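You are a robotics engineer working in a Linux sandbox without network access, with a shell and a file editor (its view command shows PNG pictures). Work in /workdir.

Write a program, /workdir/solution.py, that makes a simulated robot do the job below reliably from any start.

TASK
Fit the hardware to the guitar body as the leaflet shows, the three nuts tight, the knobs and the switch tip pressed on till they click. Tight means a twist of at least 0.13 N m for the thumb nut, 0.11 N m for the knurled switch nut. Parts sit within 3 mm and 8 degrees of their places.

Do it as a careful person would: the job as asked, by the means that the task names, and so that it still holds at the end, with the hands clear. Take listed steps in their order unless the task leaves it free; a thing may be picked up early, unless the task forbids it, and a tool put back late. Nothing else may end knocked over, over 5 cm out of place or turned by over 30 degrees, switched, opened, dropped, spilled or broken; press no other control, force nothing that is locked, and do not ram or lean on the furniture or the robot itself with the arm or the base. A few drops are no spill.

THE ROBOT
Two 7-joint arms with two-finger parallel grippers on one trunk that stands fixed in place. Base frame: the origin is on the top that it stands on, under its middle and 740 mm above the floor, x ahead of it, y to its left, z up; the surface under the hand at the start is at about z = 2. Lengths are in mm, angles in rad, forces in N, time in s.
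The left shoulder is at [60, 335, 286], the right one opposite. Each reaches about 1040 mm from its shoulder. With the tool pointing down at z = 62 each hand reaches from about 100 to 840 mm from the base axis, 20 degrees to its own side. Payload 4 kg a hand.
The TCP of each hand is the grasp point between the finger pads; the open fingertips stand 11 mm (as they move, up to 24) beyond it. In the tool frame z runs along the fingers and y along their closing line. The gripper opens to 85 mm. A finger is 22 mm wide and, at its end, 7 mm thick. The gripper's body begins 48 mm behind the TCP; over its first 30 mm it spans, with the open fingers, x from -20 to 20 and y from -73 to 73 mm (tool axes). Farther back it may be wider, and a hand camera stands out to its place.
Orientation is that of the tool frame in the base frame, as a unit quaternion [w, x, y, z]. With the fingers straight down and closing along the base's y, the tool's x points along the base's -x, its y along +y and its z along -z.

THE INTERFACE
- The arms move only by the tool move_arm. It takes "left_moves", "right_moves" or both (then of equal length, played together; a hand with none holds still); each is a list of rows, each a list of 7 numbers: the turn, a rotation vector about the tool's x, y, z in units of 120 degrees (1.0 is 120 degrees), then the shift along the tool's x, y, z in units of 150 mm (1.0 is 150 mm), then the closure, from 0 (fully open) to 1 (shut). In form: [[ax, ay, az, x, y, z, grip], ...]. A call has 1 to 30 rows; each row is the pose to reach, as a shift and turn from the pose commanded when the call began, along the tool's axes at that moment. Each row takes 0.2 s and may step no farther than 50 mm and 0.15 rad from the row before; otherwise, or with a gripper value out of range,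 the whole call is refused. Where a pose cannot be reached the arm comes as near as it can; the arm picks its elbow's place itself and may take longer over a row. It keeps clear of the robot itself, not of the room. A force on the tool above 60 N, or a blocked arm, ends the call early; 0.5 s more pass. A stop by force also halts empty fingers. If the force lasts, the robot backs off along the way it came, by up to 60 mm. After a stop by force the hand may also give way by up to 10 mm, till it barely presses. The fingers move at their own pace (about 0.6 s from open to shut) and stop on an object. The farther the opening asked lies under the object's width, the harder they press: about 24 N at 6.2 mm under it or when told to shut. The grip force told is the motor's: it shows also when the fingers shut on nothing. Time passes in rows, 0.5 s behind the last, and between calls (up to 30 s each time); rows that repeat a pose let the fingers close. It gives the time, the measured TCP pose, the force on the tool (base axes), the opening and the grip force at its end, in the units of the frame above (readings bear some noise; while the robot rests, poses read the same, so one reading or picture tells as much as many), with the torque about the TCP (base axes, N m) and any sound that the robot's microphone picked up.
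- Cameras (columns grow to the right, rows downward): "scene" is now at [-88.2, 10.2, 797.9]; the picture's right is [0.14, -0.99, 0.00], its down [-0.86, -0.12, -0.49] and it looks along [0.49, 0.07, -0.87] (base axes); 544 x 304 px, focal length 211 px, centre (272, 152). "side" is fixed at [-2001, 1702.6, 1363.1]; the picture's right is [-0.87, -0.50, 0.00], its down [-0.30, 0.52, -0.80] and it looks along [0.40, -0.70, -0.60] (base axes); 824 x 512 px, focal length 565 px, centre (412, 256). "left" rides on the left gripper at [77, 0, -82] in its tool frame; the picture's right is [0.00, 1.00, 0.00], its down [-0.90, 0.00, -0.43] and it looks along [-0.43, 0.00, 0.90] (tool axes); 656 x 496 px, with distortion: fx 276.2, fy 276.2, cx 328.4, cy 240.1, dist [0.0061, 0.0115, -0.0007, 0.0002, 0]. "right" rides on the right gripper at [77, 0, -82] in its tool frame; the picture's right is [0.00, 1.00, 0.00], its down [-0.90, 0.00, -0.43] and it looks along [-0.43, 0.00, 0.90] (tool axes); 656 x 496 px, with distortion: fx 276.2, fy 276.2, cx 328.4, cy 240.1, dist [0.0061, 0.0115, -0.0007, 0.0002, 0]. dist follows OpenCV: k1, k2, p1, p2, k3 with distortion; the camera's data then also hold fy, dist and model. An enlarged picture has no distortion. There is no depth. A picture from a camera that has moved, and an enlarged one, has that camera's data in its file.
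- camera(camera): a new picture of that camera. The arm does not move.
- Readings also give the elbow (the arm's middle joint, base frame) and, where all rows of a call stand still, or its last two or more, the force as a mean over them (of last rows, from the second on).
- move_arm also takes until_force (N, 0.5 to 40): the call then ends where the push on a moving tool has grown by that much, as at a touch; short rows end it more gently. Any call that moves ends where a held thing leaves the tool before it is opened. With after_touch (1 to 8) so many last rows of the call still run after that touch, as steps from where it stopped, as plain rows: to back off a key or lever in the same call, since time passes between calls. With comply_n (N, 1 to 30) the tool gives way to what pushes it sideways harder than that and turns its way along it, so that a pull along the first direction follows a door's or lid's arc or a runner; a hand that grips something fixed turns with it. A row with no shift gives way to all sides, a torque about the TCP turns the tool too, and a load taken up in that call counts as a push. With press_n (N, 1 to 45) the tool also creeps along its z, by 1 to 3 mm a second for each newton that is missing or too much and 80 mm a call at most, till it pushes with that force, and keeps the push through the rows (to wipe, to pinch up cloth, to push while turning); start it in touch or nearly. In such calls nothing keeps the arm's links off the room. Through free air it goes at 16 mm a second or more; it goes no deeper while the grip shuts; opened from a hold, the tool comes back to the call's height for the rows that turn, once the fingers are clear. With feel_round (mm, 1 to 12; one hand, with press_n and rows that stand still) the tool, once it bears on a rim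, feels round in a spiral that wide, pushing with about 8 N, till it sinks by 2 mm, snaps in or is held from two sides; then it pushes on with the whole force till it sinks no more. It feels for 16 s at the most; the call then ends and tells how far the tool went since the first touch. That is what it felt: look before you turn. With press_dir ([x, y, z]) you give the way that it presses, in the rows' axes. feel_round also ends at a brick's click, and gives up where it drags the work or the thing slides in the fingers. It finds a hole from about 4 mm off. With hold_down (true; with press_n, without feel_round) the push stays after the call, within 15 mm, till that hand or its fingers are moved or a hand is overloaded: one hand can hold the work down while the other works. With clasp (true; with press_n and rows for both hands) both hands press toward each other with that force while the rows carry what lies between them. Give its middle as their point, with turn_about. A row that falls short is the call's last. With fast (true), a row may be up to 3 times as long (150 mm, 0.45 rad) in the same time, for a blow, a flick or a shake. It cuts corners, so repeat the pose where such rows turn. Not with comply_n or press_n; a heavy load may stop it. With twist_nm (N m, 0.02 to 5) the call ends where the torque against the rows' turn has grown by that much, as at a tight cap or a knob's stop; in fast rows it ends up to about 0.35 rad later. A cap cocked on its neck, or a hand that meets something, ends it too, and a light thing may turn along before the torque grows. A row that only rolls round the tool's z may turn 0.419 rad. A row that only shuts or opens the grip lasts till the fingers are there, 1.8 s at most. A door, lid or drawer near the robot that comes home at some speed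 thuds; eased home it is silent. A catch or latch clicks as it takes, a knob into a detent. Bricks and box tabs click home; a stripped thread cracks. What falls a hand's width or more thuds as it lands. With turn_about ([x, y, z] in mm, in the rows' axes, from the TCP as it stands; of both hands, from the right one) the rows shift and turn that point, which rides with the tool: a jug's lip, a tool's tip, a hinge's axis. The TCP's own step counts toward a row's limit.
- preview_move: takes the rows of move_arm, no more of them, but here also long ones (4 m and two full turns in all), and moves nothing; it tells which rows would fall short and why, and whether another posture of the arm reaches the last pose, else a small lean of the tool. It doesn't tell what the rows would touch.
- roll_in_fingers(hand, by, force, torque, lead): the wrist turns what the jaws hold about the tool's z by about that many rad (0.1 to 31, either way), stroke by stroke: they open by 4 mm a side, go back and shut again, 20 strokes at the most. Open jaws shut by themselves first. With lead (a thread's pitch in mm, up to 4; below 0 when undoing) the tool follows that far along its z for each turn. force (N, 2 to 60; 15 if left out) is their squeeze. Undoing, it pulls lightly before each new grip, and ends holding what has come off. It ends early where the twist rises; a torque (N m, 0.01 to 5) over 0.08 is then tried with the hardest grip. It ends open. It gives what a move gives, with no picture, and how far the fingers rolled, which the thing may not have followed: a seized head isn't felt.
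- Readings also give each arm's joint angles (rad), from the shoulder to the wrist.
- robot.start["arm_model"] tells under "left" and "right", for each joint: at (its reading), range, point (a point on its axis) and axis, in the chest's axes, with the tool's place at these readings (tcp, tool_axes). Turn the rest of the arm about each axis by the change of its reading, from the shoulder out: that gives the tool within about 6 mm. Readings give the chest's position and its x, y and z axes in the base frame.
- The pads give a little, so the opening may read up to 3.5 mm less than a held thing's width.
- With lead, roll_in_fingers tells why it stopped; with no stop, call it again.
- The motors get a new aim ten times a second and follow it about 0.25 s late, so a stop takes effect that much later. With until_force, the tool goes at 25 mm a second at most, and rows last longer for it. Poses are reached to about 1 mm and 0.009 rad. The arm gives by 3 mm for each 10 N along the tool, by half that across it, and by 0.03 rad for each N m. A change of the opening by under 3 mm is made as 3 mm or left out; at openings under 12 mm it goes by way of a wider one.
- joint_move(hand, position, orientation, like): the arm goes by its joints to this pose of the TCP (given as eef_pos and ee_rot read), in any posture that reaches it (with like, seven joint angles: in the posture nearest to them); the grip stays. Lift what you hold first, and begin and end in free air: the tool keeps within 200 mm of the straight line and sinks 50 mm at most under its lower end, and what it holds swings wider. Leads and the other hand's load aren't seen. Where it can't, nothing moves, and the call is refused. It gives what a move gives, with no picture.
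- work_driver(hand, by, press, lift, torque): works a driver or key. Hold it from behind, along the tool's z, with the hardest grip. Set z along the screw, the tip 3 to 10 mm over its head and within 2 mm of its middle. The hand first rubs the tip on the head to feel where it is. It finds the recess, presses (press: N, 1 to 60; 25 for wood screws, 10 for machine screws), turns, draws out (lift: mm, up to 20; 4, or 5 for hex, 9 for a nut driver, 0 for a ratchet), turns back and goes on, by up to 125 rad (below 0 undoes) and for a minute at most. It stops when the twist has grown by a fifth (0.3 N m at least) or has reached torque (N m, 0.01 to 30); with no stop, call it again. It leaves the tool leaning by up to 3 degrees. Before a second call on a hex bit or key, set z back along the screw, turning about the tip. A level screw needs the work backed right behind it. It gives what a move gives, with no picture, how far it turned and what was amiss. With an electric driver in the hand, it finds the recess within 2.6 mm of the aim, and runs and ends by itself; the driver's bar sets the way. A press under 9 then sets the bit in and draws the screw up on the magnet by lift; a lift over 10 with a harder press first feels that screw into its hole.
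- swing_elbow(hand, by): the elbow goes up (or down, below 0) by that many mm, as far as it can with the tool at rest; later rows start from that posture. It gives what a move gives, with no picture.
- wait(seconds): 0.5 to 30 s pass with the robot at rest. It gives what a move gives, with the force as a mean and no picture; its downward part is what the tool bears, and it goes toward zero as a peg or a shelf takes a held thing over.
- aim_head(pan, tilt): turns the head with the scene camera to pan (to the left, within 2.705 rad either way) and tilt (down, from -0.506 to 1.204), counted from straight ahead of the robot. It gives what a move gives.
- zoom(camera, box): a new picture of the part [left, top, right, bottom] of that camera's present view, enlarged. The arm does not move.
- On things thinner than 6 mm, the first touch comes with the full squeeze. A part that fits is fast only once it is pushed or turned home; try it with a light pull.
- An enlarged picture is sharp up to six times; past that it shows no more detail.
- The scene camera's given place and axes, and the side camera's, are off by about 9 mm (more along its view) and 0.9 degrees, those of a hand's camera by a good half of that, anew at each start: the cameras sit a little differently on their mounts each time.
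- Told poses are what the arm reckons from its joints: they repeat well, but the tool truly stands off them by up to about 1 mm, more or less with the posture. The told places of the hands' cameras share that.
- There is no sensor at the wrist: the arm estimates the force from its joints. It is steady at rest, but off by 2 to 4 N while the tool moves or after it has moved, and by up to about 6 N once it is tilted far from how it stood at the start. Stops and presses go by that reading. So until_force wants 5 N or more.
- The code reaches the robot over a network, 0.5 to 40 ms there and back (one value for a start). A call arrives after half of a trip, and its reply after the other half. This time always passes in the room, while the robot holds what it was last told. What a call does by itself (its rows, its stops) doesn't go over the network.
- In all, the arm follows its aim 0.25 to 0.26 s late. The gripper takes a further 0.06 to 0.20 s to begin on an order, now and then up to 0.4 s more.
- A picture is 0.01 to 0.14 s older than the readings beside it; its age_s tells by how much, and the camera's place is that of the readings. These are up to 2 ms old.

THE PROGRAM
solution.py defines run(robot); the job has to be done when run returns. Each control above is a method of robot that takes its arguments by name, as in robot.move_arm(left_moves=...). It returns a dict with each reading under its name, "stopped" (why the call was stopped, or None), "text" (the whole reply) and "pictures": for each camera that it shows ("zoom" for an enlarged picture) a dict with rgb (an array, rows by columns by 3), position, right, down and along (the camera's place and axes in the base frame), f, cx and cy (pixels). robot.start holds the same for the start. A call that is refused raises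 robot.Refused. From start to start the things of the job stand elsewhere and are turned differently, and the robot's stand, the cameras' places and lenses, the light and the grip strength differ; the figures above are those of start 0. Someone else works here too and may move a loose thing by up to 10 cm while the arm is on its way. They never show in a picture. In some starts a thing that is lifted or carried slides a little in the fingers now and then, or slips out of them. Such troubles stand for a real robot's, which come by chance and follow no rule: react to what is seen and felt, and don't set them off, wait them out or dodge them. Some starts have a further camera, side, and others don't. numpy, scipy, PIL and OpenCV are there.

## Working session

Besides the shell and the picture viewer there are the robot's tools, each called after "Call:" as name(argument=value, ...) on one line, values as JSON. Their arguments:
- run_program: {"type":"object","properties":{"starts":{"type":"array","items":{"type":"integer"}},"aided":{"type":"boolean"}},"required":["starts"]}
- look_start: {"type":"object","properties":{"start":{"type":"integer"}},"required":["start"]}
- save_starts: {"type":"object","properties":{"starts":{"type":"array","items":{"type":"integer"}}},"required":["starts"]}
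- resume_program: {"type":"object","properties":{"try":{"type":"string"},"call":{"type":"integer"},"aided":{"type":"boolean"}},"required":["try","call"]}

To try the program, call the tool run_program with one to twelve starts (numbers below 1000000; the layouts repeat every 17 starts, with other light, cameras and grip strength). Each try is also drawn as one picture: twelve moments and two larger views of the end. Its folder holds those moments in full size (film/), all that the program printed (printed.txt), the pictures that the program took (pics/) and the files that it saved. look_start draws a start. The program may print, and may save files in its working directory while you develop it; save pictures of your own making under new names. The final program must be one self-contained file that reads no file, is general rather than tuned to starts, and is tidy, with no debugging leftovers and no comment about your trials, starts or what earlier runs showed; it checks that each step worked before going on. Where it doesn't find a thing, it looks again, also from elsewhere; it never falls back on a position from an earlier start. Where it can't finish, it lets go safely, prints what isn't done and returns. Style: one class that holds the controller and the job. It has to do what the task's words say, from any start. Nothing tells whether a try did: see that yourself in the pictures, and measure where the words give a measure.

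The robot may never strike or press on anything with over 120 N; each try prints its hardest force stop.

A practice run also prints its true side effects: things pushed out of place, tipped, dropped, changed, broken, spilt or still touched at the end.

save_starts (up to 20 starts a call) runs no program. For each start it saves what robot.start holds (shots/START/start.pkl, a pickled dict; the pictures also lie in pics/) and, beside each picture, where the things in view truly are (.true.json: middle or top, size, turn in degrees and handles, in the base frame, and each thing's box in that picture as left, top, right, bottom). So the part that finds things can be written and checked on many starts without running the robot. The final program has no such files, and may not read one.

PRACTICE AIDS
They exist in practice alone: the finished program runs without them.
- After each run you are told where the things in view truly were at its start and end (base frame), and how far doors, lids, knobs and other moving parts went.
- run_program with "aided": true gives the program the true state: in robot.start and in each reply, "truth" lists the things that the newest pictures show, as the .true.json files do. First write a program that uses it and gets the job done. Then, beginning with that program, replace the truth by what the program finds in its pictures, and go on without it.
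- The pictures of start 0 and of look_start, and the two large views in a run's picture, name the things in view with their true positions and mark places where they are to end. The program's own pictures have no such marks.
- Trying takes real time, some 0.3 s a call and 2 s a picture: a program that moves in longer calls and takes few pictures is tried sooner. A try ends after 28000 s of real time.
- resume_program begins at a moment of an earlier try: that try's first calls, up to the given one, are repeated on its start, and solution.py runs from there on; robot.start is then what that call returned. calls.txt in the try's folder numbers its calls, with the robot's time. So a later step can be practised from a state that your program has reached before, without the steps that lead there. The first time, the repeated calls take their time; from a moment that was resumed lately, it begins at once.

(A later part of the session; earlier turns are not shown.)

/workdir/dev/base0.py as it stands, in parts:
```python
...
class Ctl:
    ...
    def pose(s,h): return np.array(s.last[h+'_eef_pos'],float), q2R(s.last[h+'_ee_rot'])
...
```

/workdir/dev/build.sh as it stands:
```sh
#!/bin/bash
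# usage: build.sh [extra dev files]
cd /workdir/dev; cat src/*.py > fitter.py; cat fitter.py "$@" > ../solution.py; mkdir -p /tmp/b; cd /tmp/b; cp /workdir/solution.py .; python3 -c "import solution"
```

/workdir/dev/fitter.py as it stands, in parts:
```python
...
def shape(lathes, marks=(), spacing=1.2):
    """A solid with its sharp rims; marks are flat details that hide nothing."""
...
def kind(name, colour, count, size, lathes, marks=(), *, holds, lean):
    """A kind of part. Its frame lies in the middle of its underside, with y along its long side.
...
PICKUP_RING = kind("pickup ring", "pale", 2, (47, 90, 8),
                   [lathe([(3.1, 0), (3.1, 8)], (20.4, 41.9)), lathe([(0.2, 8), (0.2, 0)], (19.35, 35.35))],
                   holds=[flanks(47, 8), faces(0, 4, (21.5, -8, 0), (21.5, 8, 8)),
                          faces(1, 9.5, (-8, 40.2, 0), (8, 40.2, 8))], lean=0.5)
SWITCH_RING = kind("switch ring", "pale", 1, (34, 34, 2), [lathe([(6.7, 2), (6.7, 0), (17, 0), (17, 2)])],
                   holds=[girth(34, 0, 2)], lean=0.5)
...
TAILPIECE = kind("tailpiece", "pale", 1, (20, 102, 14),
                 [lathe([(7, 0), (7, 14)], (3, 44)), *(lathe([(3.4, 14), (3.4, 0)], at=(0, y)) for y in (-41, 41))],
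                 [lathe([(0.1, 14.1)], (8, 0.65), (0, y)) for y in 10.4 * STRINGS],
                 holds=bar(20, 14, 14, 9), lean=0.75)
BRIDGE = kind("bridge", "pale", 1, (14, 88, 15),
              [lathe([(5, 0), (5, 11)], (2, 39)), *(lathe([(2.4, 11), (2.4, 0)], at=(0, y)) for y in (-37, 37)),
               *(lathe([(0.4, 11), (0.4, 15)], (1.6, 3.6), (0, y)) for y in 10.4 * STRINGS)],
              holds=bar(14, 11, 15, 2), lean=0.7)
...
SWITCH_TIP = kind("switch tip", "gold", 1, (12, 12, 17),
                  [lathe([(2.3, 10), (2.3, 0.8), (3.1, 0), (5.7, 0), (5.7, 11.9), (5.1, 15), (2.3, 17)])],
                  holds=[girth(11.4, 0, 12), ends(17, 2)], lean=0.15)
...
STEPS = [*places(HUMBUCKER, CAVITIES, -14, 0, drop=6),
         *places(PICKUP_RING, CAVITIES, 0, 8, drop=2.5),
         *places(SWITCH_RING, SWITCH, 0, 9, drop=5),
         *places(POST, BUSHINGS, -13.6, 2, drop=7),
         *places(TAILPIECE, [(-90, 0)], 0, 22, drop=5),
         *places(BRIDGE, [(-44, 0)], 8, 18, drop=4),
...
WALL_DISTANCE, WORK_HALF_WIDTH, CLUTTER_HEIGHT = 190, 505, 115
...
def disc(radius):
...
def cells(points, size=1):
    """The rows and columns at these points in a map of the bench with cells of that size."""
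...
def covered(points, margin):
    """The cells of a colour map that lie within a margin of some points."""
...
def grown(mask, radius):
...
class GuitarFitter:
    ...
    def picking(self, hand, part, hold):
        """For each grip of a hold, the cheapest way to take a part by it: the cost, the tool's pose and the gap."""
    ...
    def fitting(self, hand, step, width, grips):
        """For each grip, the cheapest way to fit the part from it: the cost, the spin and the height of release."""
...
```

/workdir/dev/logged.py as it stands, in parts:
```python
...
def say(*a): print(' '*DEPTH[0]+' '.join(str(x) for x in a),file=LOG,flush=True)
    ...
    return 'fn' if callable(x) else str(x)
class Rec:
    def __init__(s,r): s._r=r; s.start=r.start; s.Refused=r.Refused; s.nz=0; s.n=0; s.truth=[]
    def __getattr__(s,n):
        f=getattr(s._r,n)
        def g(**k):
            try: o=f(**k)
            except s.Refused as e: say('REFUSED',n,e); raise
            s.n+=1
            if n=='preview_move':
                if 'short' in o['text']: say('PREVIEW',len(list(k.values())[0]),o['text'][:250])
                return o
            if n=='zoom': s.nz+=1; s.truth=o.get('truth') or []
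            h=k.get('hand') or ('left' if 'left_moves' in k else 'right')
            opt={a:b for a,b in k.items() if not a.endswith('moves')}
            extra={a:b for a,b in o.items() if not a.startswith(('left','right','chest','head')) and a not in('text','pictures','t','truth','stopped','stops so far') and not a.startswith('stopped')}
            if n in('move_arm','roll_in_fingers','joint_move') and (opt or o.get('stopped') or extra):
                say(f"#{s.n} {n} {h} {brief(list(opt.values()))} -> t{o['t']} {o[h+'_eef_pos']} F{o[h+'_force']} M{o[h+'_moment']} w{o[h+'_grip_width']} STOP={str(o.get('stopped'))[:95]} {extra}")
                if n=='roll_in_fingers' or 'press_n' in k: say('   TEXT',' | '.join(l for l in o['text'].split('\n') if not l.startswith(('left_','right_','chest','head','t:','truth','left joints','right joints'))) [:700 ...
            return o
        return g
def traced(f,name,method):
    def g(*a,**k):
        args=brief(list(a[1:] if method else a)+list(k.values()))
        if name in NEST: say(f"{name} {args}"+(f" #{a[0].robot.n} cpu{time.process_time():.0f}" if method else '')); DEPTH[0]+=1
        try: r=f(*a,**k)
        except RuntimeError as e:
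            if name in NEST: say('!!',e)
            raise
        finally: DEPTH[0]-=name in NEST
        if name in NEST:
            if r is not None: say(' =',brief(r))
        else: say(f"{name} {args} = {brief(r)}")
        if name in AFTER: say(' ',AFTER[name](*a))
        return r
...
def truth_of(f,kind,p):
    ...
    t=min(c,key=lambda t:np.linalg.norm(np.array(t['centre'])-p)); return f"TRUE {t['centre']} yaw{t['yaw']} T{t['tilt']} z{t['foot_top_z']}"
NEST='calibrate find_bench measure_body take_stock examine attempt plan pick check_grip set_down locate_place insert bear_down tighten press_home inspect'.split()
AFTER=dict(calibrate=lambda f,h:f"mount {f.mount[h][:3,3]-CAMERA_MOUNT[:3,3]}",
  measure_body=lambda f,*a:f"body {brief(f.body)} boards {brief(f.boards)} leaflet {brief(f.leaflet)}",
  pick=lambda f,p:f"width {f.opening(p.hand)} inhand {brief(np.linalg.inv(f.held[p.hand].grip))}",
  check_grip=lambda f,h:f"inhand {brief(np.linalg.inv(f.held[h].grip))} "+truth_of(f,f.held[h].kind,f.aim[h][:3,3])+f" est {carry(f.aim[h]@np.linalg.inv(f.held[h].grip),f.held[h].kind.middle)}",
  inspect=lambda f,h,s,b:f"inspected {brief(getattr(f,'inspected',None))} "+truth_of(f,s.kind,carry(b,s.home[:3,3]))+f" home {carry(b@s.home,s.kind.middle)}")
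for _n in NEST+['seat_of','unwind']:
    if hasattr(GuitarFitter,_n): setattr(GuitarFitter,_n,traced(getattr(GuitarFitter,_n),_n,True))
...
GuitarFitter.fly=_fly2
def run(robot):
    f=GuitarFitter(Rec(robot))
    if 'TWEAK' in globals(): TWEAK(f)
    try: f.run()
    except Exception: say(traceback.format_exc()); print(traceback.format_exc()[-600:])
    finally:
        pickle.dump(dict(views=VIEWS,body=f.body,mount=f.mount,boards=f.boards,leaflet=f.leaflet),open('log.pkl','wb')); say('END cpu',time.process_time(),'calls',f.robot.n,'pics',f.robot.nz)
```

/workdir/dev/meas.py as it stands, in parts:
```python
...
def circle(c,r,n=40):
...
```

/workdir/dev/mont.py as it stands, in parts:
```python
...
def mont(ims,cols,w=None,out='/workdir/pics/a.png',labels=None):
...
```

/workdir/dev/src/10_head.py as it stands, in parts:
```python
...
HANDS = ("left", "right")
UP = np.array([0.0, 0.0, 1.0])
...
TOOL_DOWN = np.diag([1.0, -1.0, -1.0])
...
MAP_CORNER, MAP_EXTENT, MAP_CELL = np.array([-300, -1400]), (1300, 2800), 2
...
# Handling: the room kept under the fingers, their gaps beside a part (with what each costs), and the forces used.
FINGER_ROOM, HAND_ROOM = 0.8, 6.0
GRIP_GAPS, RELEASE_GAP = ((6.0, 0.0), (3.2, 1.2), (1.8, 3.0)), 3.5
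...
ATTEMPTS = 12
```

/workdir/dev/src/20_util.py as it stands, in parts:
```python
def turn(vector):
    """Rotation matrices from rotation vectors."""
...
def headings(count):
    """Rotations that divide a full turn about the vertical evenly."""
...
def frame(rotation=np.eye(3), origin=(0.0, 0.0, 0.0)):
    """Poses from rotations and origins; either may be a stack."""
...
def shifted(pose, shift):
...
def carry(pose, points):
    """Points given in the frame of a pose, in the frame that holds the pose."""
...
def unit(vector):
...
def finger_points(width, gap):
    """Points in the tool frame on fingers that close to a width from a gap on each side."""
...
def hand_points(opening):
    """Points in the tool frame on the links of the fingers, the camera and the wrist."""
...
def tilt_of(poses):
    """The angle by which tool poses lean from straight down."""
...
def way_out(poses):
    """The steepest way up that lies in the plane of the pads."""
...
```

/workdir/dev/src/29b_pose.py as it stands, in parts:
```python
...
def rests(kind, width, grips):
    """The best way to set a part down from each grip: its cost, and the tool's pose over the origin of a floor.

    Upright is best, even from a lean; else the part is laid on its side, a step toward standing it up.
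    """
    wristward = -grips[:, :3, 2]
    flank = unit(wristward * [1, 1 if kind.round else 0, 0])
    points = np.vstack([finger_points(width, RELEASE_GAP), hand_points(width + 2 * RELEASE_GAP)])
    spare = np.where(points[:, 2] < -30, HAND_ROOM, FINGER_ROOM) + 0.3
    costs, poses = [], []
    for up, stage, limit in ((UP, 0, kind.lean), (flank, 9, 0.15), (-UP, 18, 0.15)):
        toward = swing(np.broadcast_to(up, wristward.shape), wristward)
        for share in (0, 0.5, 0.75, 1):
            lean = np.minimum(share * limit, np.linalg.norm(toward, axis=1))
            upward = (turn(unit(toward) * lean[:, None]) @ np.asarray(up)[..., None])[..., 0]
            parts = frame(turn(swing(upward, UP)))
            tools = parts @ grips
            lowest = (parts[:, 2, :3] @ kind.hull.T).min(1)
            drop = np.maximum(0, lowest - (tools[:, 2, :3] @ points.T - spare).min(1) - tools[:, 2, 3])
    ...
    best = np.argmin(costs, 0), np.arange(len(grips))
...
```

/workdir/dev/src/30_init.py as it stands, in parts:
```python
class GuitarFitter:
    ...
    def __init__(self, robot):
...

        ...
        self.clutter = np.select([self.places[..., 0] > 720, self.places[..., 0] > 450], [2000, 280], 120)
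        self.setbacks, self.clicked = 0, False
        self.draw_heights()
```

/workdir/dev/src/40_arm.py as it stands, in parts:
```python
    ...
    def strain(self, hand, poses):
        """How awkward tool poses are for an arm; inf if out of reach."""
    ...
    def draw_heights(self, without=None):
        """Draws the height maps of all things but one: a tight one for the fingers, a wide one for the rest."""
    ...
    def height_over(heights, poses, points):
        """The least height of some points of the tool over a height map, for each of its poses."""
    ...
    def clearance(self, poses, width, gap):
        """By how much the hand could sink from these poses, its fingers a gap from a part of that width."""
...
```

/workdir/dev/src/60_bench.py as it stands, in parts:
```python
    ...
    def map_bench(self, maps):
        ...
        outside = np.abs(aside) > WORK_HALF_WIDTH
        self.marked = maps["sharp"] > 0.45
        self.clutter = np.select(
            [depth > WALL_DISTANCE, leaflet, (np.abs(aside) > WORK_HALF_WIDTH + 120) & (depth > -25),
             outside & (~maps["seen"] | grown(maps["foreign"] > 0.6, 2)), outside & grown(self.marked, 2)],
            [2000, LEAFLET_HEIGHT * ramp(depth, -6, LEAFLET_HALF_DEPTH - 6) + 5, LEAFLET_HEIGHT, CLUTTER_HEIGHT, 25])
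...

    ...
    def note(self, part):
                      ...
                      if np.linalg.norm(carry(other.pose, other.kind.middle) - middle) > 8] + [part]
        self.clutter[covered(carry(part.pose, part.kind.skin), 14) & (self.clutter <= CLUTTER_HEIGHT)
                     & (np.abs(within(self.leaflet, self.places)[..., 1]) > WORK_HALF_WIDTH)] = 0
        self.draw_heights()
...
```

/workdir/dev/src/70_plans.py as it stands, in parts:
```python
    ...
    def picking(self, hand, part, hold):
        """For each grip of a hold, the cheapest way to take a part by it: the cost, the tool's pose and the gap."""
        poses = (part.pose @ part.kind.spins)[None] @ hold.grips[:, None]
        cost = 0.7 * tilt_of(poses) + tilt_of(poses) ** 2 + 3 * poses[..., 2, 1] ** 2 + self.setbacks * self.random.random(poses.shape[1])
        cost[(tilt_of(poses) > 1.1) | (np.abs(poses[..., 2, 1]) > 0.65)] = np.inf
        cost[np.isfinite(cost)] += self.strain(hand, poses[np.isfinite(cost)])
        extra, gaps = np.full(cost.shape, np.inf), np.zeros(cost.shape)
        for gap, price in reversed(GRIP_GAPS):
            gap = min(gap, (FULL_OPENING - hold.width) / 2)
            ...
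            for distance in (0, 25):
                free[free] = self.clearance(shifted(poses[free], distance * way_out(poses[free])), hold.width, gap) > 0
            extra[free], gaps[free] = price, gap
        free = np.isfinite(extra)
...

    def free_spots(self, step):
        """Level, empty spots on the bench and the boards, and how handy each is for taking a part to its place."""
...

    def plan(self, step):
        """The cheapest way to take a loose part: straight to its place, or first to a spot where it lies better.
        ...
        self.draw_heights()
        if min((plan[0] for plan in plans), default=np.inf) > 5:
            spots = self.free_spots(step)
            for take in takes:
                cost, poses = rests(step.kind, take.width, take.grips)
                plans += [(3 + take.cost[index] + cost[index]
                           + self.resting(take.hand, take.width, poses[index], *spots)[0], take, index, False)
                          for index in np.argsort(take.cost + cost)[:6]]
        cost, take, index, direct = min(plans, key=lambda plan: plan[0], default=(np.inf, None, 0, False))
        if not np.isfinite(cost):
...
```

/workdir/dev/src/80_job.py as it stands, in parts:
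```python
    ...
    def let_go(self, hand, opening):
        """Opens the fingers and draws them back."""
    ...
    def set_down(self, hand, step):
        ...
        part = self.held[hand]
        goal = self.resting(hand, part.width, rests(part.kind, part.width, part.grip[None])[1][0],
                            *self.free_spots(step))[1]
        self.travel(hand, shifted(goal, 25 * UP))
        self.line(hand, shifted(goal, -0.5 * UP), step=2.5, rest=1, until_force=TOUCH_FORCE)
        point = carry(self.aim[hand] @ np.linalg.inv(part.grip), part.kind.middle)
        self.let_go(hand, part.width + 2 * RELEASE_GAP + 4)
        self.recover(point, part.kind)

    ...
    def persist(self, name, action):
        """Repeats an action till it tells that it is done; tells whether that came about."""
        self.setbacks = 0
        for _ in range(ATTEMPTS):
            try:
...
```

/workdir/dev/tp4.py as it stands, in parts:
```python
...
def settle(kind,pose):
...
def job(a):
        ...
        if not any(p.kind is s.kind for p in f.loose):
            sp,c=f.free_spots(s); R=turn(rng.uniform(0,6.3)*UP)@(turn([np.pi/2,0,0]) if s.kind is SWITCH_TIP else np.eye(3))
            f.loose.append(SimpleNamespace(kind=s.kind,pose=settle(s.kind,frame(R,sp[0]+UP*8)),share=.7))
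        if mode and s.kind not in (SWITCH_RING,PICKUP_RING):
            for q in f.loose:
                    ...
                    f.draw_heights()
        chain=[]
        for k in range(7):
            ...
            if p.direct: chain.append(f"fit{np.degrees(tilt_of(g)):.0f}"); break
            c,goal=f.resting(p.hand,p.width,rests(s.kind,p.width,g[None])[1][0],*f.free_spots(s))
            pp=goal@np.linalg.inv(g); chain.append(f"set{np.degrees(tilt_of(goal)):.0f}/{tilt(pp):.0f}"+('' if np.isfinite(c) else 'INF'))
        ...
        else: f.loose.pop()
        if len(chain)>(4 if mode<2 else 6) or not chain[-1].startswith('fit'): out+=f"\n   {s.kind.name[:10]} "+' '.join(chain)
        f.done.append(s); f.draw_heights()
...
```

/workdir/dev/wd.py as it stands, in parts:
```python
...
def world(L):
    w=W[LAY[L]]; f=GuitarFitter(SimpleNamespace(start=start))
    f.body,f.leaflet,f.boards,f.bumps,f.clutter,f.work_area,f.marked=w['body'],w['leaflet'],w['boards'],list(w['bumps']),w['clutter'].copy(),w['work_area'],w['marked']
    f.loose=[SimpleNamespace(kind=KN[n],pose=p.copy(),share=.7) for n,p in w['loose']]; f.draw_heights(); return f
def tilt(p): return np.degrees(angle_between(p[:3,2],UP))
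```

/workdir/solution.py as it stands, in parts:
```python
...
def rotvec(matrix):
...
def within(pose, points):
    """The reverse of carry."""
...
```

```bash
cd /workdir/dev; python3 - <<'E'
def sub(fn,a,b,n=1):
    s=open('src/'+fn).read(); assert s.count(a)==1,(fn,a,s.count(a)); open('src/'+fn,'w').write(s.replace(a,b))
s=open('src/70_plans.py').read()
a=s.index('    def free_spots(self, step):'); b=s.index('    def plan(self, step):')
s=s[:a]+'''    def free_spots(self, kind):
        """Some level spots on the bench and the boards with room round them for a part."""
        heights = self.tight[::MAP_CELL, ::MAP_CELL]
        uneven = (cv2.morphologyEx(heights, cv2.MORPH_GRADIENT, disc(1)) > 1) | (heights > 20) | ~self.work_area
        radius = max(38, kind.radius + 12) / MAP_CELL
        free = ~grown(uneven, radius)
        unmarked = free & ~grown(self.marked, radius / 2)
        spots = (self.places + heights[..., None] * UP)[::8, ::8][(unmarked if unmarked.sum() > 2000 else free)[::8, ::8]]
        return self.random.permutation(spots)[:60]

    def resting(self, hand, step, width, grip, spots):
        """The cheapest way to set a part down on a spot and later take it on from there: the cost and the tool's pose.

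        A round part that lies on its side will be taken at a slant, with the wrist toward its top.
        """
        rest, target = rests(step.kind, width, grip[None])[1][0], (self.body @ step.home)[:3, 3]
        top = (rest @ np.linalg.inv(grip))[:3, 2]
        lying = step.kind.round and abs(top[2]) < 0.5
        retake = frame(turn(np.arctan2(-top[1], -top[0]) * UP) @ turn([0, -0.8 * lying, 0]) @ TOOL_DOWN, 20 * UP)
        floors = frame(headings(12)[:, None], spots)
        later = np.min([self.strain(other, floors @ retake)
                        + self.strain(other, frame(headings(12) @ retake[:3, :3], target)).min() for other in HANDS], 0)
        later += 6 * (self.clearance((floors @ retake).reshape(-1, 4, 4), 0, 0) < 0).reshape(later.shape)
        poses = floors @ rest
        cost = self.strain(hand, poses) + np.minimum(later if lying else later.min(0), 12)
        cost += 0.002 * np.linalg.norm(spots - target, axis=1)
        cost[np.isfinite(cost)] += np.where(self.clearance(poses[np.isfinite(cost)], width, RELEASE_GAP) > -0.5, 0, np.inf)
        best = np.unravel_index(cost.argmin(), cost.shape)
        return cost[best], poses[best]

'''+s[b:]
open('src/70_plans.py','w').write(s)
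sub('70_plans.py','''        if min((plan[0] for plan in plans), default=np.inf) > 5:
            spots = self.free_spots(step)
            for take in takes:
                cost, poses = rests(step.kind, take.width, take.grips)
                plans += [(3 + take.cost[index] + cost[index]
                           + self.resting(take.hand, take.width, poses[index], *spots)[0], take, index, False)
                          for index in np.argsort(take.cost + cost)[:6]]
''','''        detour = 3 + 2 * self.detours
        if min((plan[0] for plan in plans), default=np.inf) > detour + 2:
            spots = self.free_spots(step.kind)
            for take in takes:
                cost, poses = rests(step.kind, take.width, take.grips)
                cost += detour + take.cost
                order = np.argsort(cost)
                for index in order[np.sort(np.unique(tilt_of(poses[order]) // 0.15, return_index=True)[1])[:6]]:
                    plans.append((cost[index] + self.resting(take.hand, step, take.width, take.grips[index], spots)[0],
                                  take, index, False))
''')
sub('80_job.py','''        goal = self.resting(hand, part.width, rests(part.kind, part.width, part.grip[None])[1][0],
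                            *self.free_spots(step))[1]
''','''        cost, goal = self.resting(hand, step, part.width, part.grip, self.free_spots(part.kind))
        if not np.isfinite(cost):
            raise RuntimeError("there is no spot to set it down on")
''')
sub('80_job.py','''        self.let_go(hand, part.width + 2 * RELEASE_GAP + 4)
''','''        self.detours += 1
        self.let_go(hand, part.width + 2 * RELEASE_GAP + 4)
''')
sub('80_job.py','''        self.setbacks = 0
        for _ in range(ATTEMPTS)''','''        self.setbacks = self.detours = 0
        for _ in range(ATTEMPTS)''')
sub('30_init.py','self.setbacks, self.clicked = 0, False','self.setbacks, self.detours, self.clicked = 0, 0, False')
sub('29b_pose.py','''    for up, stage, limit in ((UP, 0, kind.lean), (flank, 9, 0.15), (-UP, 18, 0.15)):
''','''    lengthwise = 0 if kind.round else 0.45 * unit(wristward * [1, 1, 0])[:, 1] ** 2
    for up, stage, limit in ((UP, 0, kind.lean + lengthwise), (flank, 9, 0.15), (-UP, 18, 0.15)):
''')
s=open('tp4.py').read()
s=s.replace("sp,c=f.free_spots(s);","sp=[p for p in f.free_spots(s.kind) if 170<p[0]<560 and min(np.hypot(*(p-f.shoulder[h])[:2]) for h in HANDS)>200];").replace("f.resting(p.hand,p.width,rests(s.kind,p.width,g[None])[1][0],*f.free_spots(s))","f.resting(p.hand,s,p.width,g,f.free_spots(s.kind)); f.detours+=1").replace("chain=[]","chain=[]; f.detours=0")
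s=s.replace("if mode and s.kind not in (SWITCH_RING,PICKUP_RING):","if mode and s.kind not in (SWITCH_RING,PICKUP_RING):").replace("        chain=[];","        if mode==0 and s.kind not in (SWITCH_TIP,TAILPIECE,BRIDGE): f.loose.remove([p for p in f.loose if p.kind is s.kind][0]); f.done.append(s); f.draw_heights(); continue\n        chain=[];").replace("(4 if mode<2 else 6)","(2 if mode<2 else 4)")
open('tp4.py','w').write(s)
E
./build.sh; export OMP_NUM_THREADS=1 OPENBLAS_NUM_THREADS=1; time python3 tp4.py
```

```text
L0 mode 0
   switch tip T90rw11p7c21 set0/90 T90lw11p30c9 fit60
L1 mode 0
   switch tip T90rw17p0c19 set0/90 T90rw17p0c22 set0/90 T90rw17p0c24 set0/90 T90rw17p0c26 set0/90 T90rw17p0c28 set0/90 T90rw17p0c30 set0/90 T90rw17p0c32 set0/90
L2 mode 0
   switch tip T91lw17p18c22 set0/90 T90lw17p5c21 set0/90 T90lw11p5c23 set0/90 T90lw11p60c7 fit30
L3 mode 0
   switch tip T87rw11p6c19 set0/90 T90lw11p60c7 fit30
L4 mode 0
   switch tip drag T89rw11p31c27 set30/90 T90lw11p60c7 fit30multiprocessing.pool.RemoteTraceback: 
"""
Traceback (most recent call last):
  File "/workdir/dev/tp4.py", line 18, in job
    f.loose.append(SimpleNamespace(kind=s.kind,pose=settle(s.kind,frame(R,sp[0]+UP*8)),share=.7))
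                                                                          ~~^^^
IndexError: list index out of range
"""

The above exception was the direct cause of the following exception:

Traceback (most recent call last):
  File "/workdir/dev/tp4.py", line 45, in <module>
    for o in P.imap(job,[(L,0) for L in sorted(LAY)]+[(0,1),(6,1),(3,2),(14,2)]): print(o,flush=True)
             ~~~~~~^^^^^^^^^^^^^^^^^^^^^^^^^^^^^^^^^^^^^^^^^^^^^^^^^^^^^^^^^^^^^
IndexError: list index out of range

real	0m28.158s
user	0m51.360s
sys	0m1.930s
```

```bash
cd /workdir/dev; cat > tp5.py <<'E'
from wd import *
L=int(sys.argv[1]); f=world(L); s=STEPS[12]; f.done=STEPS[:12]; f.loose=[p for p in f.loose if 'knob' in p.kind.name]; f.draw_heights()
print('body',f.body[:3,3],np.degrees(np.arctan2(f.body[1,0],f.body[0,0])),'target',(f.body@s.home)[:3,3],'leaflet',f.leaflet[:3,3])
H=s.kind.holds[0]; t=np.degrees(tilt_of(H.grips)).round()
for h in HANDS:
    c,sp,l=f.fitting(h,s,H.width,H.grips)
    print(h,' '.join(f"{a:.0f}:{np.min((c+H.cost)[t==a]):.1f}/{np.isfinite(c[t==a]).sum()}" for a in range(0,70,10)))
for yaw in range(0,360,30):
    R=turn(np.radians(yaw)*UP)@turn([0,np.pi/2,0]); part=SimpleNamespace(kind=s.kind,pose=frame(R,[330,-250,5.7]))
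    o=[]
    for h in HANDS:
        c,p,g=f.picking(h,part,H); o.append(' '.join(f"{a:.0f}:{np.min((c+H.cost)[t==a]):4.1f}" for a in range(30,70,10)))
    print(yaw,o)
ims=[]
for L in (1,5,6,12):
    f=world(L); im=cv2.applyColorMap(np.clip(f.tight*4,0,255).astype(np.uint8),cv2.COLORMAP_JET); im[np.kron(f.marked,np.ones((2,2)))>0]=255
    for k,col in ((SWITCH_TIP,(0,255,0)),(TAILPIECE,(0,0,255))):
        for p in f.free_spots(k): cv2.circle(im,tuple(int(i) for i in cells(p)[::-1]),4,col,-1)
    ims.append(im[300:1100,700:2200][::-1,::-1].copy())
mont(ims,2,800)
E
python3 tp5.py 1
```

```text
body [330.06 219.13  44.91] -85.52578166534875 target [432.39  90.72  58.41] leaflet [540. 234.   0.]
left 0:0.0/60 10:0.3/148 20:0.8/136 30:1.5/126 40:2.2/106 50:3.1/101 60:4.1/90
right 0:0.0/60 10:0.3/148 20:0.9/136 30:1.8/126 40:2.1/106 50:2.9/101 60:4.2/90
0 ['30: inf 40: inf 50: inf 60: inf', '30: inf 40: inf 50: inf 60: inf']
30 ['30: inf 40: 6.3 50: 3.9 60: 4.0', '30: inf 40: inf 50: 3.2 60: 3.6']
60 ['30: inf 40: 6.5 50: 4.5 60: 3.5', '30: inf 40: 7.1 50: 3.3 60: 2.8']
90 ['30: inf 40: 5.1 50: 4.0 60: 3.7', '30: inf 40: 7.2 50: 3.0 60: 2.5']
120 ['30: inf 40: 4.5 50: 3.3 60: 6.3', '30: inf 40: inf 50: 4.4 60: 4.6']
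150 ['30:11.0 40: 7.8 50: 6.9 60: 6.9', '30: inf 40: inf 50: inf 60: inf']
180 ['30: inf 40: inf 50: inf 60: inf', '30: inf 40: inf 50: inf 60: inf']
210 ['30: inf 40: inf 50: inf 60: inf', '30: inf 40: inf 50: inf 60: inf']
240 ['30: inf 40: inf 50: inf 60: inf', '30: inf 40: inf 50: inf 60: inf']
270 ['30: inf 40: inf 50: inf 60: inf', '30: inf 40: inf 50: inf 60: inf']
300 ['30: inf 40: inf 50: inf 60: inf', '30: inf 40: inf 50: inf 60: inf']
330 ['30: inf 40: inf 50: inf 60: inf', '30: inf 40: inf 50: inf 60: 9.6']
```

View /workdir/pics/a.png

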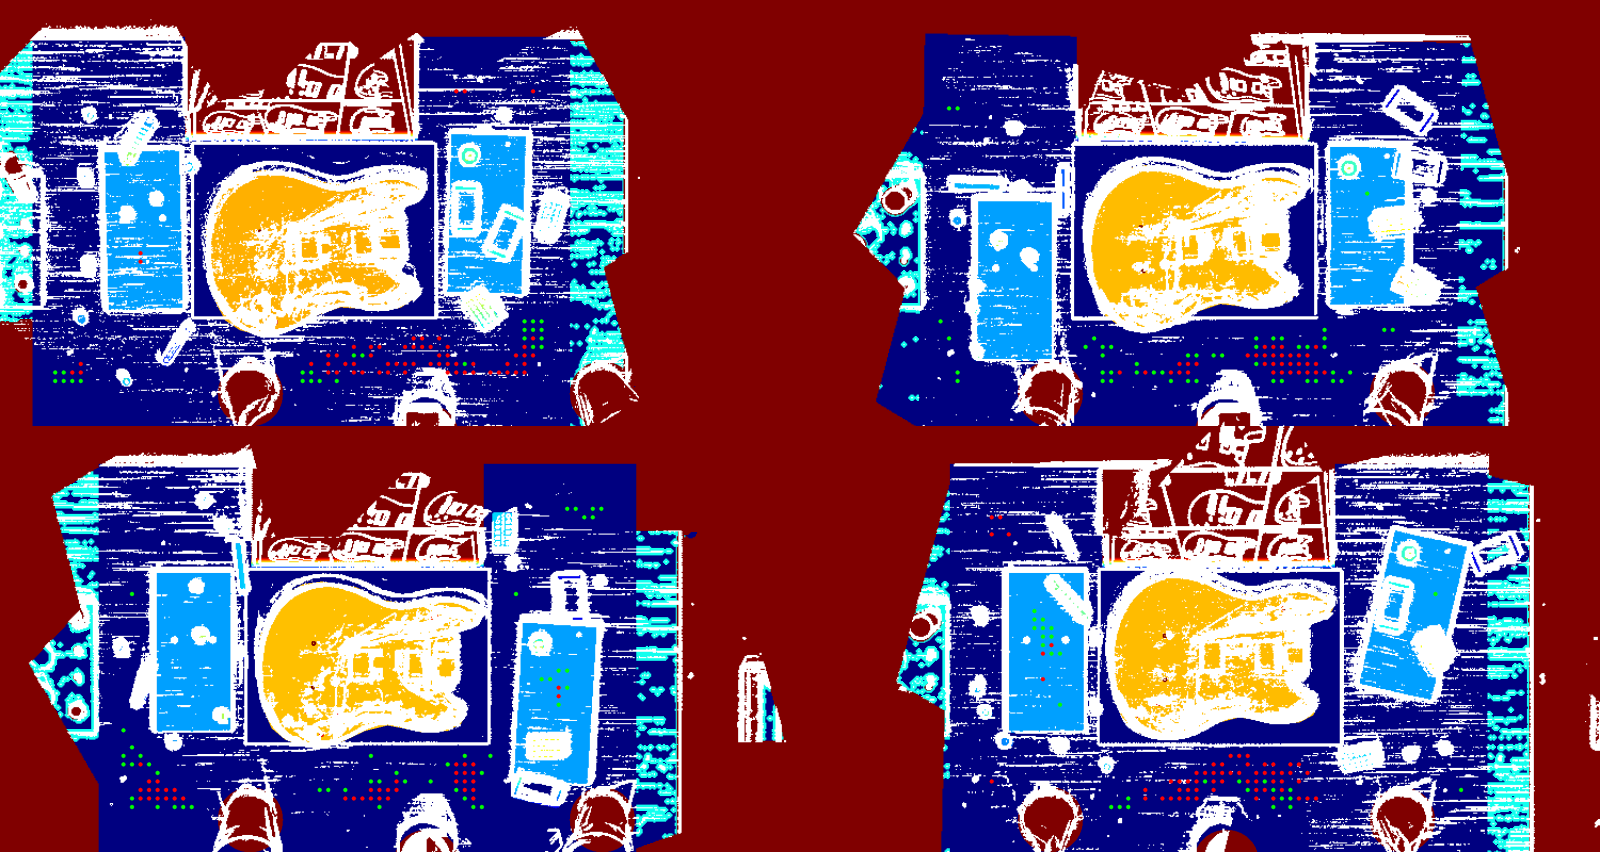

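```bash
cd /workdir/dev; python3 - <<'E'
def sub(fn,a,b,n=1):
    s=open('src/'+fn).read(); assert s.count(a)==1,(fn,a,s.count(a)); open('src/'+fn,'w').write(s.replace(a,b))
sub('60_bench.py','''        self.marked = maps["sharp"] > 0.45
''','''        self.marked = cv2.morphologyEx(maps["sharp"], cv2.MORPH_OPEN, np.ones((3, 3), np.uint8)) > 0.45
''')
sub('60_bench.py','outside & grown(self.marked, 2)]','outside & grown(maps["sharp"] > 0.45, 2)]')
sub('70_plans.py','''turn([0, -0.8 * lying, 0]) @ TOOL_DOWN, 20 * UP)''','''turn([0, -0.9 * lying, 0]) @ TOOL_DOWN, 20 * UP)''')
sub('70_plans.py','''        later += 6 * (self.clearance((floors @ retake).reshape(-1, 4, 4), 0, 0) < 0).reshape(later.shape)
''','''        room = self.height_over(self.wide, (floors @ retake).reshape(-1, 4, 4), hand_points(width + 12))
        later += 8 * (room.reshape(later.shape) < HAND_ROOM + 3)
''')
sub('70_plans.py','permutation(spots)[:60]','permutation(spots)[:100]')
s=open('wd.py').read()
s=s.replace("w['marked']\n","cv2.morphologyEx(w['marked'].astype(np.uint8),cv2.MORPH_OPEN,np.ones((3,3),np.uint8))>0\n"); open('wd.py','w').write(s)
E
./build.sh; export OMP_NUM_THREADS=1 OPENBLAS_NUM_THREADS=1; python3 tp5.py 1 >/dev/null; time python3 tp4.py
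```

```text
L0 mode 0
   switch tip T90lw17p2c14 set0/90 T90lw17p0c15 set0/90 T90lw17p0c17 set0/90 T90lw17p0c19 set0/90 T90lw17p0c21 set0/90 T90lw17p0c23 set0/90 T90lw17p0c25 set0/90
L1 mode 0
   switch tip T90rw17p0c14 set0/90 T90rw17p0c15 set0/90 T90rw17p0c17 set0/90 T90rw17p0c20 set0/90 T90rw17p0c22 set0/90 T90rw11p30c12 fit60
L2 mode 0
   switch tip T91lw17p18c17 set0/90 T90lw11p60c7 fit30
L3 mode 0
   switch tip T87rw11p6c14 set0/90 T90lw11p50c7 fit40
L4 mode 0
   switch tip drag T89rw11p31c21 set30/90 T90lw11p60c7 fit30multiprocessing.pool.RemoteTraceback: 
"""
Traceback (most recent call last):
  File "/workdir/dev/tp4.py", line 18, in job
    f.loose.append(SimpleNamespace(kind=s.kind,pose=settle(s.kind,frame(R,sp[0]+UP*8)),share=.7))
                                                                          ~~^^^
IndexError: list index out of range
"""

The above exception was the direct cause of the following exception:

Traceback (most recent call last):
  File "/workdir/dev/tp4.py", line 45, in <module>
    for o in P.imap(job,[(L,0) for L in sorted(LAY)]+[(0,1),(6,1),(3,2),(14,2)]): print(o,flush=True)
             ~~~~~~^^^^^^^^^^^^^^^^^^^^^^^^^^^^^^^^^^^^^^^^^^^^^^^^^^^^^^^^^^^^^
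IndexError: list index out of range

real	0m24.645s
user	0m46.594s
sys	0m0.623s
```

View /workdir/pics/a.png

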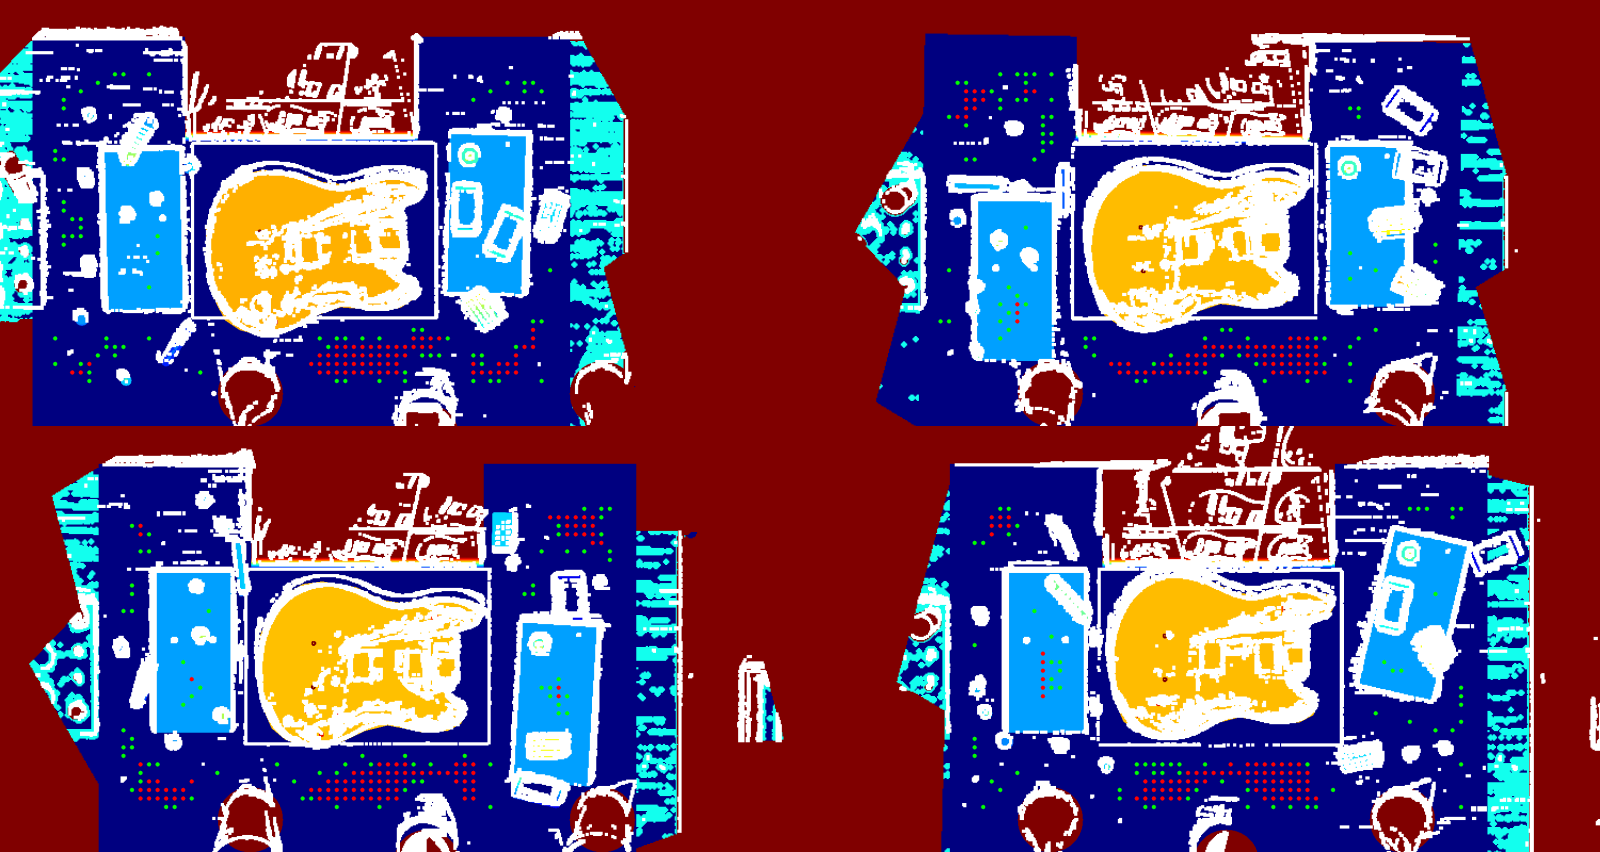

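```bash
cd /workdir/dev; python3 - <<'E'
def sub(fn,a,b,n=1):
    s=open('src/'+fn).read(); assert s.count(a)==1,(fn,a,s.count(a)); open('src/'+fn,'w').write(s.replace(a,b))
sub('60_bench.py','''        self.clutter[covered(carry(part.pose, part.kind.skin), 14) & (self.clutter <= CLUTTER_HEIGHT)
''','''        around = covered(carry(part.pose, part.kind.skin), 14)
        self.marked = self.marked & ~around
        self.clutter[around & (self.clutter <= CLUTTER_HEIGHT)
''')
s=open('wd.py').read()
s=s.replace("f.draw_heights(); return f","f.marked&=~covered(np.vstack([carry(p.pose,p.kind.skin) for p in f.loose]),14); f.draw_heights(); return f"); open('wd.py','w').write(s)
E
./build.sh; cat > tp5.py <<'E'
from tp4 import *
L=int(sys.argv[1]); f=world(L); s=STEPS[12]; f.done=STEPS[:12]; f.loose=[p for p in f.loose if 'knob' in p.kind.name]; f.draw_heights()
H=s.kind.holds[0]; t=np.degrees(tilt_of(H.grips)).round()
g=s.kind.holds[1].grips[s.kind.holds[1].cost.argmin()]
for h in HANDS*2:
    f.draw_heights()
    c,goal=f.resting(h,s,17,g,f.free_spots(s.kind)); part=SimpleNamespace(kind=s.kind,pose=settle(s.kind,goal@np.linalg.inv(g))); print(h,round(c,1),part.pose[:3,3],part.pose[:3,2])
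    for h2 in HANDS:
        c,p,gp=f.picking(h2,part,H); print('  ',h2,' '.join(f"{a:.0f}:{np.min((c+H.cost)[t==a]):4.1f}" for a in range(30,70,10)))
    sel=np.where(t==40)[0]; P=(part.pose@s.kind.spins)[None]@H.grips[sel][:,None]; P=P.reshape(-1,4,4); P=P[(tilt_of(P)<1.1)&(abs(P[:,2,1])<.2)]
    a=f.height_over(f.tight,P,finger_points(11.4,6))-FINGER_ROOM; b=f.height_over(f.wide,P,hand_points(23.4))-HAND_ROOM
    print('   finger',a.max(),'hand',b.max(),'both',np.minimum(a,b).max(),[f.strain(h2,P).min() for h2 in HANDS])
E
python3 tp5.py 0
```

```text
left 1.3 [644.   344.     4.88] [-1. -0.  0.]
   left 30: inf 40: 5.0 50: 4.5 60: 4.1
   right 30: inf 40: inf 50: inf 60: inf
   finger 0.10826797485351558 hand 23.102764129638672 both 0.10826797485351558 [np.float64(0.0017247500961892934), np.float64(inf)]
right 1.6 [ 404.   -344.     22.38] [-0.5   0.87  0.  ]
   left 30: inf 40: inf 50: inf 60: 3.9
   right 30: inf 40: inf 50: inf 60: 6.4
   finger -0.3917320251464844 hand 25.891582489013672 both -0.3917320251464844 [np.float64(0.029705697385401762), np.float64(2.074299063714349)]
left 1.1 [ 276.   -296.     22.38] [-0.5   0.87  0.  ]
   left 30: inf 40: inf 50: inf 60: 5.3
   right 30: inf 40: inf 50: inf 60: inf
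   finger -0.3917320251464844 hand 28.646976470947266 both -0.3917320251464844 [np.float64(0.16032026377365005), np.float64(1.7563889540425568)]
right 1.7 [ 404.   -328.     22.38] [-0.5   0.87  0.  ]
   left 30: inf 40: inf 50: inf 60: 4.0
   right 30: inf 40: inf 50: inf 60: 5.9
   finger -0.3917320251464844 hand 25.891582489013672 both -0.3917320251464844 [np.float64(0.017998906267767067), np.float64(1.7347355483908804)]
```

```bash
cd /workdir/dev; python3 - <<'E'
def sub(fn,a,b,n=1):
    s=open('src/'+fn).read(); assert s.count(a)==1,(fn,a,s.count(a)); open('src/'+fn,'w').write(s.replace(a,b))
sub('70_plans.py','''        poses = (part.pose @ part.kind.spins)[None] @ hold.grips[:, None]
        cost = 0.7 * tilt_of(poses) + tilt_of(poses) ** 2 + 3 * poses[..., 2, 1] ** 2 + self.setbacks * self.random.random(poses.shape[1])
''','''        poses = (part.pose @ part.kind.spins)[None] @ hold.grips[:, None]
        skin = carry(part.pose, part.kind.skin)
        sunk = np.clip(self.tight[cells(skin)].min() - skin[:, 2].min(), 0, 1.5)
        cost = 0.7 * tilt_of(poses) + tilt_of(poses) ** 2 + 3 * poses[..., 2, 1] ** 2
        cost += self.setbacks * self.random.random(poses.shape[1])
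''')
sub('70_plans.py','''                free[free] = self.clearance(shifted(poses[free], distance * way_out(poses[free])), hold.width, gap) > 0
''','''                free[free] = self.clearance(shifted(poses[free], distance * way_out(poses[free]) + sunk * UP),
                                            hold.width, gap) > 0
''')
sub('10_head.py','FINGER_ROOM, HAND_ROOM = 0.8, 6.0','FINGER_ROOM, HAND_ROOM = 0.6, 6.0')
s=open('tp4.py').read()
s=s.replace("for h in HANDS)>200];","for h in HANDS)>200] or f.free_spots(SWITCH_TIP);").replace(" or f.free_spots(SWITCH_TIP);"," or [p for p in f.free_spots(SWITCH_TIP) if 170<p[0]<560];"); open('tp4.py','w').write(s)
E
./build.sh; export OMP_NUM_THREADS=1 OPENBLAS_NUM_THREADS=1; time python3 tp4.py
```

```text
L0 mode 0
   switch tip T90lw17p3c14 set0/90 T90lw11p30c13 fit60
L1 mode 0
   switch tip T90lw17p0c14 set0/90 T90lw11p40c9 fit50
L2 mode 0
   switch tip T91lw17p18c16 set0/90 T90lw11p50c7 fit40
L3 mode 0
L4 mode 0
   switch tip drag T89rw17p41c16 set0/90 T90lw11p40c12 fit50
L5 mode 0
   tailpiece T90lw14p20c9 set56/34 T0rw20p0c1 fit0
   bridge T90lw15p10c8 set49/41 T0rw14p0c1 fit0
   switch tip drag T88lw17p3c13 set0/90 T90lw11p60c5 fit30
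L6 mode 0
   tailpiece T85lw14p11c17 set57/33 T0rw20p0c1 fit0
L7 mode 0
   tailpiece drag T1lw20p1c1 fit0
   switch tip T86rw11p19c18 set0/90 T90lw11p60c6 fit30
L8 mode 0
   tailpiece T90lw14p29c8 set53/37 T0rw20p0c1 fit0
L9 mode 0
L10 mode 0
   switch tip T90rw17p14c15 set0/90 T90lw11p60c6 fit30
L11 mode 0
   switch tip T90lw11p8c14 set0/90 T90lw11p40c8 fit50
L12 mode 0
   switch tip T88lw11p10c16 set10/90 T90lw11p40c6 fit50
L14 mode 0
   tailpiece T90rw14p20c7 set56/34 T0rw20p0c1 fit0
   switch tip T90rw17p35c17 set0/90 T90rw11p60c6 fit30
L0 mode 1
   humbucker T90lw70p10c7 set59/21 T0lw38p0c2 fit0
   humbucker T90lw70p30c6 set46/14 T0lw38p0c2 fit0
   bridge pos T90rw18p31c6 set60/0 T0lw18p0c0 fit0
   bridge pos T90lw18p30c6 set60/0 T0rw18p0c0 fit0
   tailpiece T90lw14p20c7 set56/34 T0rw20p0c1 fit0
   bridge T90lw15p10c8 set49/41 T0rw14p0c1 fit0
   knurled sw T90rw19p12c7 set52/28 T0rw19p0c1 fit0
   thumb nut T90rw18p10c6 set56/24 T0lw18p0c1 fit0
   thumb nut T90lw18p11c7 set56/24 T0lw18p0c1 fit0
   switch tip T90lw17p2c14 set0/90 T90lw17p0c15 set0/90 T90lw11p40c11 fit50
   cream tone T90lw22p25c9 set60/10 T0rw22p0c1 fit0
   black volu T90lw22p21c7 set60/10 T0lw22p0c1 fit0
L6 mode 1
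   humbucker T90lw70p20c7 set56/14 T0lw70p0c2 fit0
   humbucker T90lw26p50c7 set57/33 T0rw70p0c2 fit0
   bridge pos T90rw18p40c6 set50/0 T0rw18p0c0 fit0
   bridge pos T90lw18p40c7 set50/0 T0rw18p0c0 fit0
   tailpiece T90lw14p20c7 set56/34 T0rw20p0c1 fit0
   bridge T90lw15p10c8 set49/41 T0rw14p0c1 fit0
   knurled sw T90lw19p11c6 set52/28 T0rw19p0c1 fit0
   thumb nut T90lw18p20c7 set54/16 T0rw18p0c1 fit0
   thumb nut T90lw18p12c7 set56/24 T0lw18p0c1 fit0
   switch tip T90rw11p3c14 set0/90 T90lw11p50c6 fit40
L3 mode 2
   humbucker T180lw70p20c16 set66/94 T90rw26p30c10 set55/35 T0lw70p0c2 fit0
   humbucker T180lw70p30c16 set60/90 T90rw70p40c9 set36/14 T0rw70p0c2 fit0
   tailpiece T180lw20p60c11 set51/69 T90rw14p0c8 set56/34 T0lw20p0c1 fit0
   bridge T180lw14p60c10 set54/66 T90rw14p10c7 set47/33 T0rw14p10c4 fit10
   knurled sw T180lw19p40c23 set50/90 T90rw19p20c8 set42/28 T0rw19p0c1 fit0
   thumb nut T180lw18p50c17 set40/90 T90rw18p30c9 set36/24 T0rw18p0c1 fit0
   thumb nut T180lw18p50c19 set40/90 T90rw18p20c9 set46/24 T0lw18p0c1 fit0
L14 mode 2
   humbucker T180rw70p30c17 set60/90 T90rw70p10c9 set59/21 T0rw70p0c2 fit0
   humbucker T180rw38p10c24 set10/180 T180rw70p30c20 set60/90 T90rw70p10c12 set59/21 T0rw38p0c3 fit0
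   tailpiece T180rw20p30c12 set81/69 T90rw20p0c8 set56/34 T0rw20p0c1 fit0
   bridge T180rw14p0c22 set0/180 T180rw14p40c12 set74/66 T90rw14p0c9 set57/33 T0rw14p0c1 fit0
   knurled sw T180rw19p50c24 set40/90 T90rw19p20c8 set42/28 T0rw19p0c1 fit0
   thumb nut T180rw18p50c19 set40/90 T90lw18p60c9 set14/16 T0rw18p0c1 fit0
   thumb nut T180rw18p60c22 set26/94 T90rw18p30c9 set36/24 T0rw18p0c1 fit0
real	3m26.384s
user	6m34.401s
sys	0m3.546s
```

```bash
cd /workdir/dev; python3 - <<'E'
s=open('logged.py').read()
s=s.replace("say(' ',AFTER[name](*a))","say(' ',AFTER[name](r,*a))")
s=s.replace("NEST='calibrate find_bench measure_body take_stock examine attempt plan pick check_grip set_down locate_place insert bear_down tighten press_home inspect'.split()","NEST='calibrate find_bench measure_body take_stock examine attempt plan drag pick check_grip set_down locate_place insert bear_down screw_down press_home inspect withdraw'.split()")
s=s.replace("calibrate=lambda f,h:","calibrate=lambda r,f,h:").replace("measure_body=lambda f,*a:","measure_body=lambda r,f,*a:").replace("pick=lambda f,p:","pick=lambda r,f,p:").replace("check_grip=lambda f,h:","check_grip=lambda r,f,h:")
a=s.index("  inspect=lambda"); b=s.index("for _n in NEST")
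s=s[:a]+'''  examine=lambda r,f,p,k,*a:"examined "+(truth_of(f,r.kind,r.pose[:3,3])+f" est {carry(r.pose,r.kind.middle)} {r.kind.name} {r.share:.2f} z{r.pose[:3,2]}" if r else f"nothing for {k.name} at {p}"),
  inspect=lambda r,f,s,p:"inspected "+(f"{r.share:.2f} {within(p.home,r.pose[:3,3])} " if r else 'NONE ')+truth_of(f,s.kind,p.home[:3,3])+f" home {carry(p.home,s.kind.middle)} fast={p.fast}")
'''+s[b:]
s=s.replace("            s.n+=1\n","            s.n+=1; s.t=o.get('t',getattr(s,'t',0))\n            if s.t>6200 or s.nz>480: raise Abort('too long')\n")
s=s.replace("class Rec:","class Abort(Exception): pass\nclass Rec:")
s=s.replace('''f" #{a[0].robot.n} cpu{time.process_time():.0f}"''','''f" #{a[0].robot.n} t{getattr(a[0].robot,'t',0)} cpu{time.process_time():.0f}"''')
s=s.replace("s.nz=0; s.n=0;","s.nz=0; s.n=0; s.t=0;")
s=s.replace("def run(robot):","""_fif=find_in_fingers
def find_in_fingers(view,kind,pose,downs):
    r=_fif(view,kind,pose,downs); say(f"infingers moved {carry(r.pose,kind.middle)-carry(pose,kind.middle)} rot {np.degrees(rotvec(r.pose@np.linalg.inv(pose)))} share {r.share:.2f}"); return r
def run(robot):""")
s=s.replace("say('END cpu',time.process_time(),","say('END done',len(f.done),'t',f.robot.t,'cpu',time.process_time(),")
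open('logged.py','w').write(s)
E
cat > sl.sh <<'E'
#!/bin/bash
# short log: sl.sh RUN [from-regex] [lines]
sed -n "/${2:-^attempt}/,\$p" /workdir/runs/$1/log.txt | grep -vE "^ *(find_pose|seat_of|pick \[|plan \[|take_stock|examine \[|pic |unwind|refit|PREVIEW|TEXT|locate_place|insert|check_grip|= <|= \{kind|bear_down|screw_down|press_home|inspect \[|= True|= False|set_down)|joint_move|move_arm \w+ \[\] .*STOP=None \{\}|STOP=None \{\}|STOP=None \{'stops so far[^,]*,[^,]*\}" | sed -E "s/,? ?'stopped in row[^}]*\}/}/; s/stopped in row [0-9]+ \((left|right) hand\): //; s/the force on the tool changed by as much as was asked[^{]*/FORCE /; s/; the command[^{]*/ /; s/M\[[^]]*\] //; s/merit=[0-9.]* //; s/^ +/ /; s/, /,/g; s/  +/ /g; s/'stops so far': '[^']*'//; s/'the (left|right) tool went since the first touch'/went/" | cut -c1-${4:-230} | head -${3:-100}
E
./build.sh logged.py; python3 -m pyflakes ../solution.py 2>/dev/null | head; grep -n "def tighten\|tighten(" src/*.py
```

```text
(no output)
```

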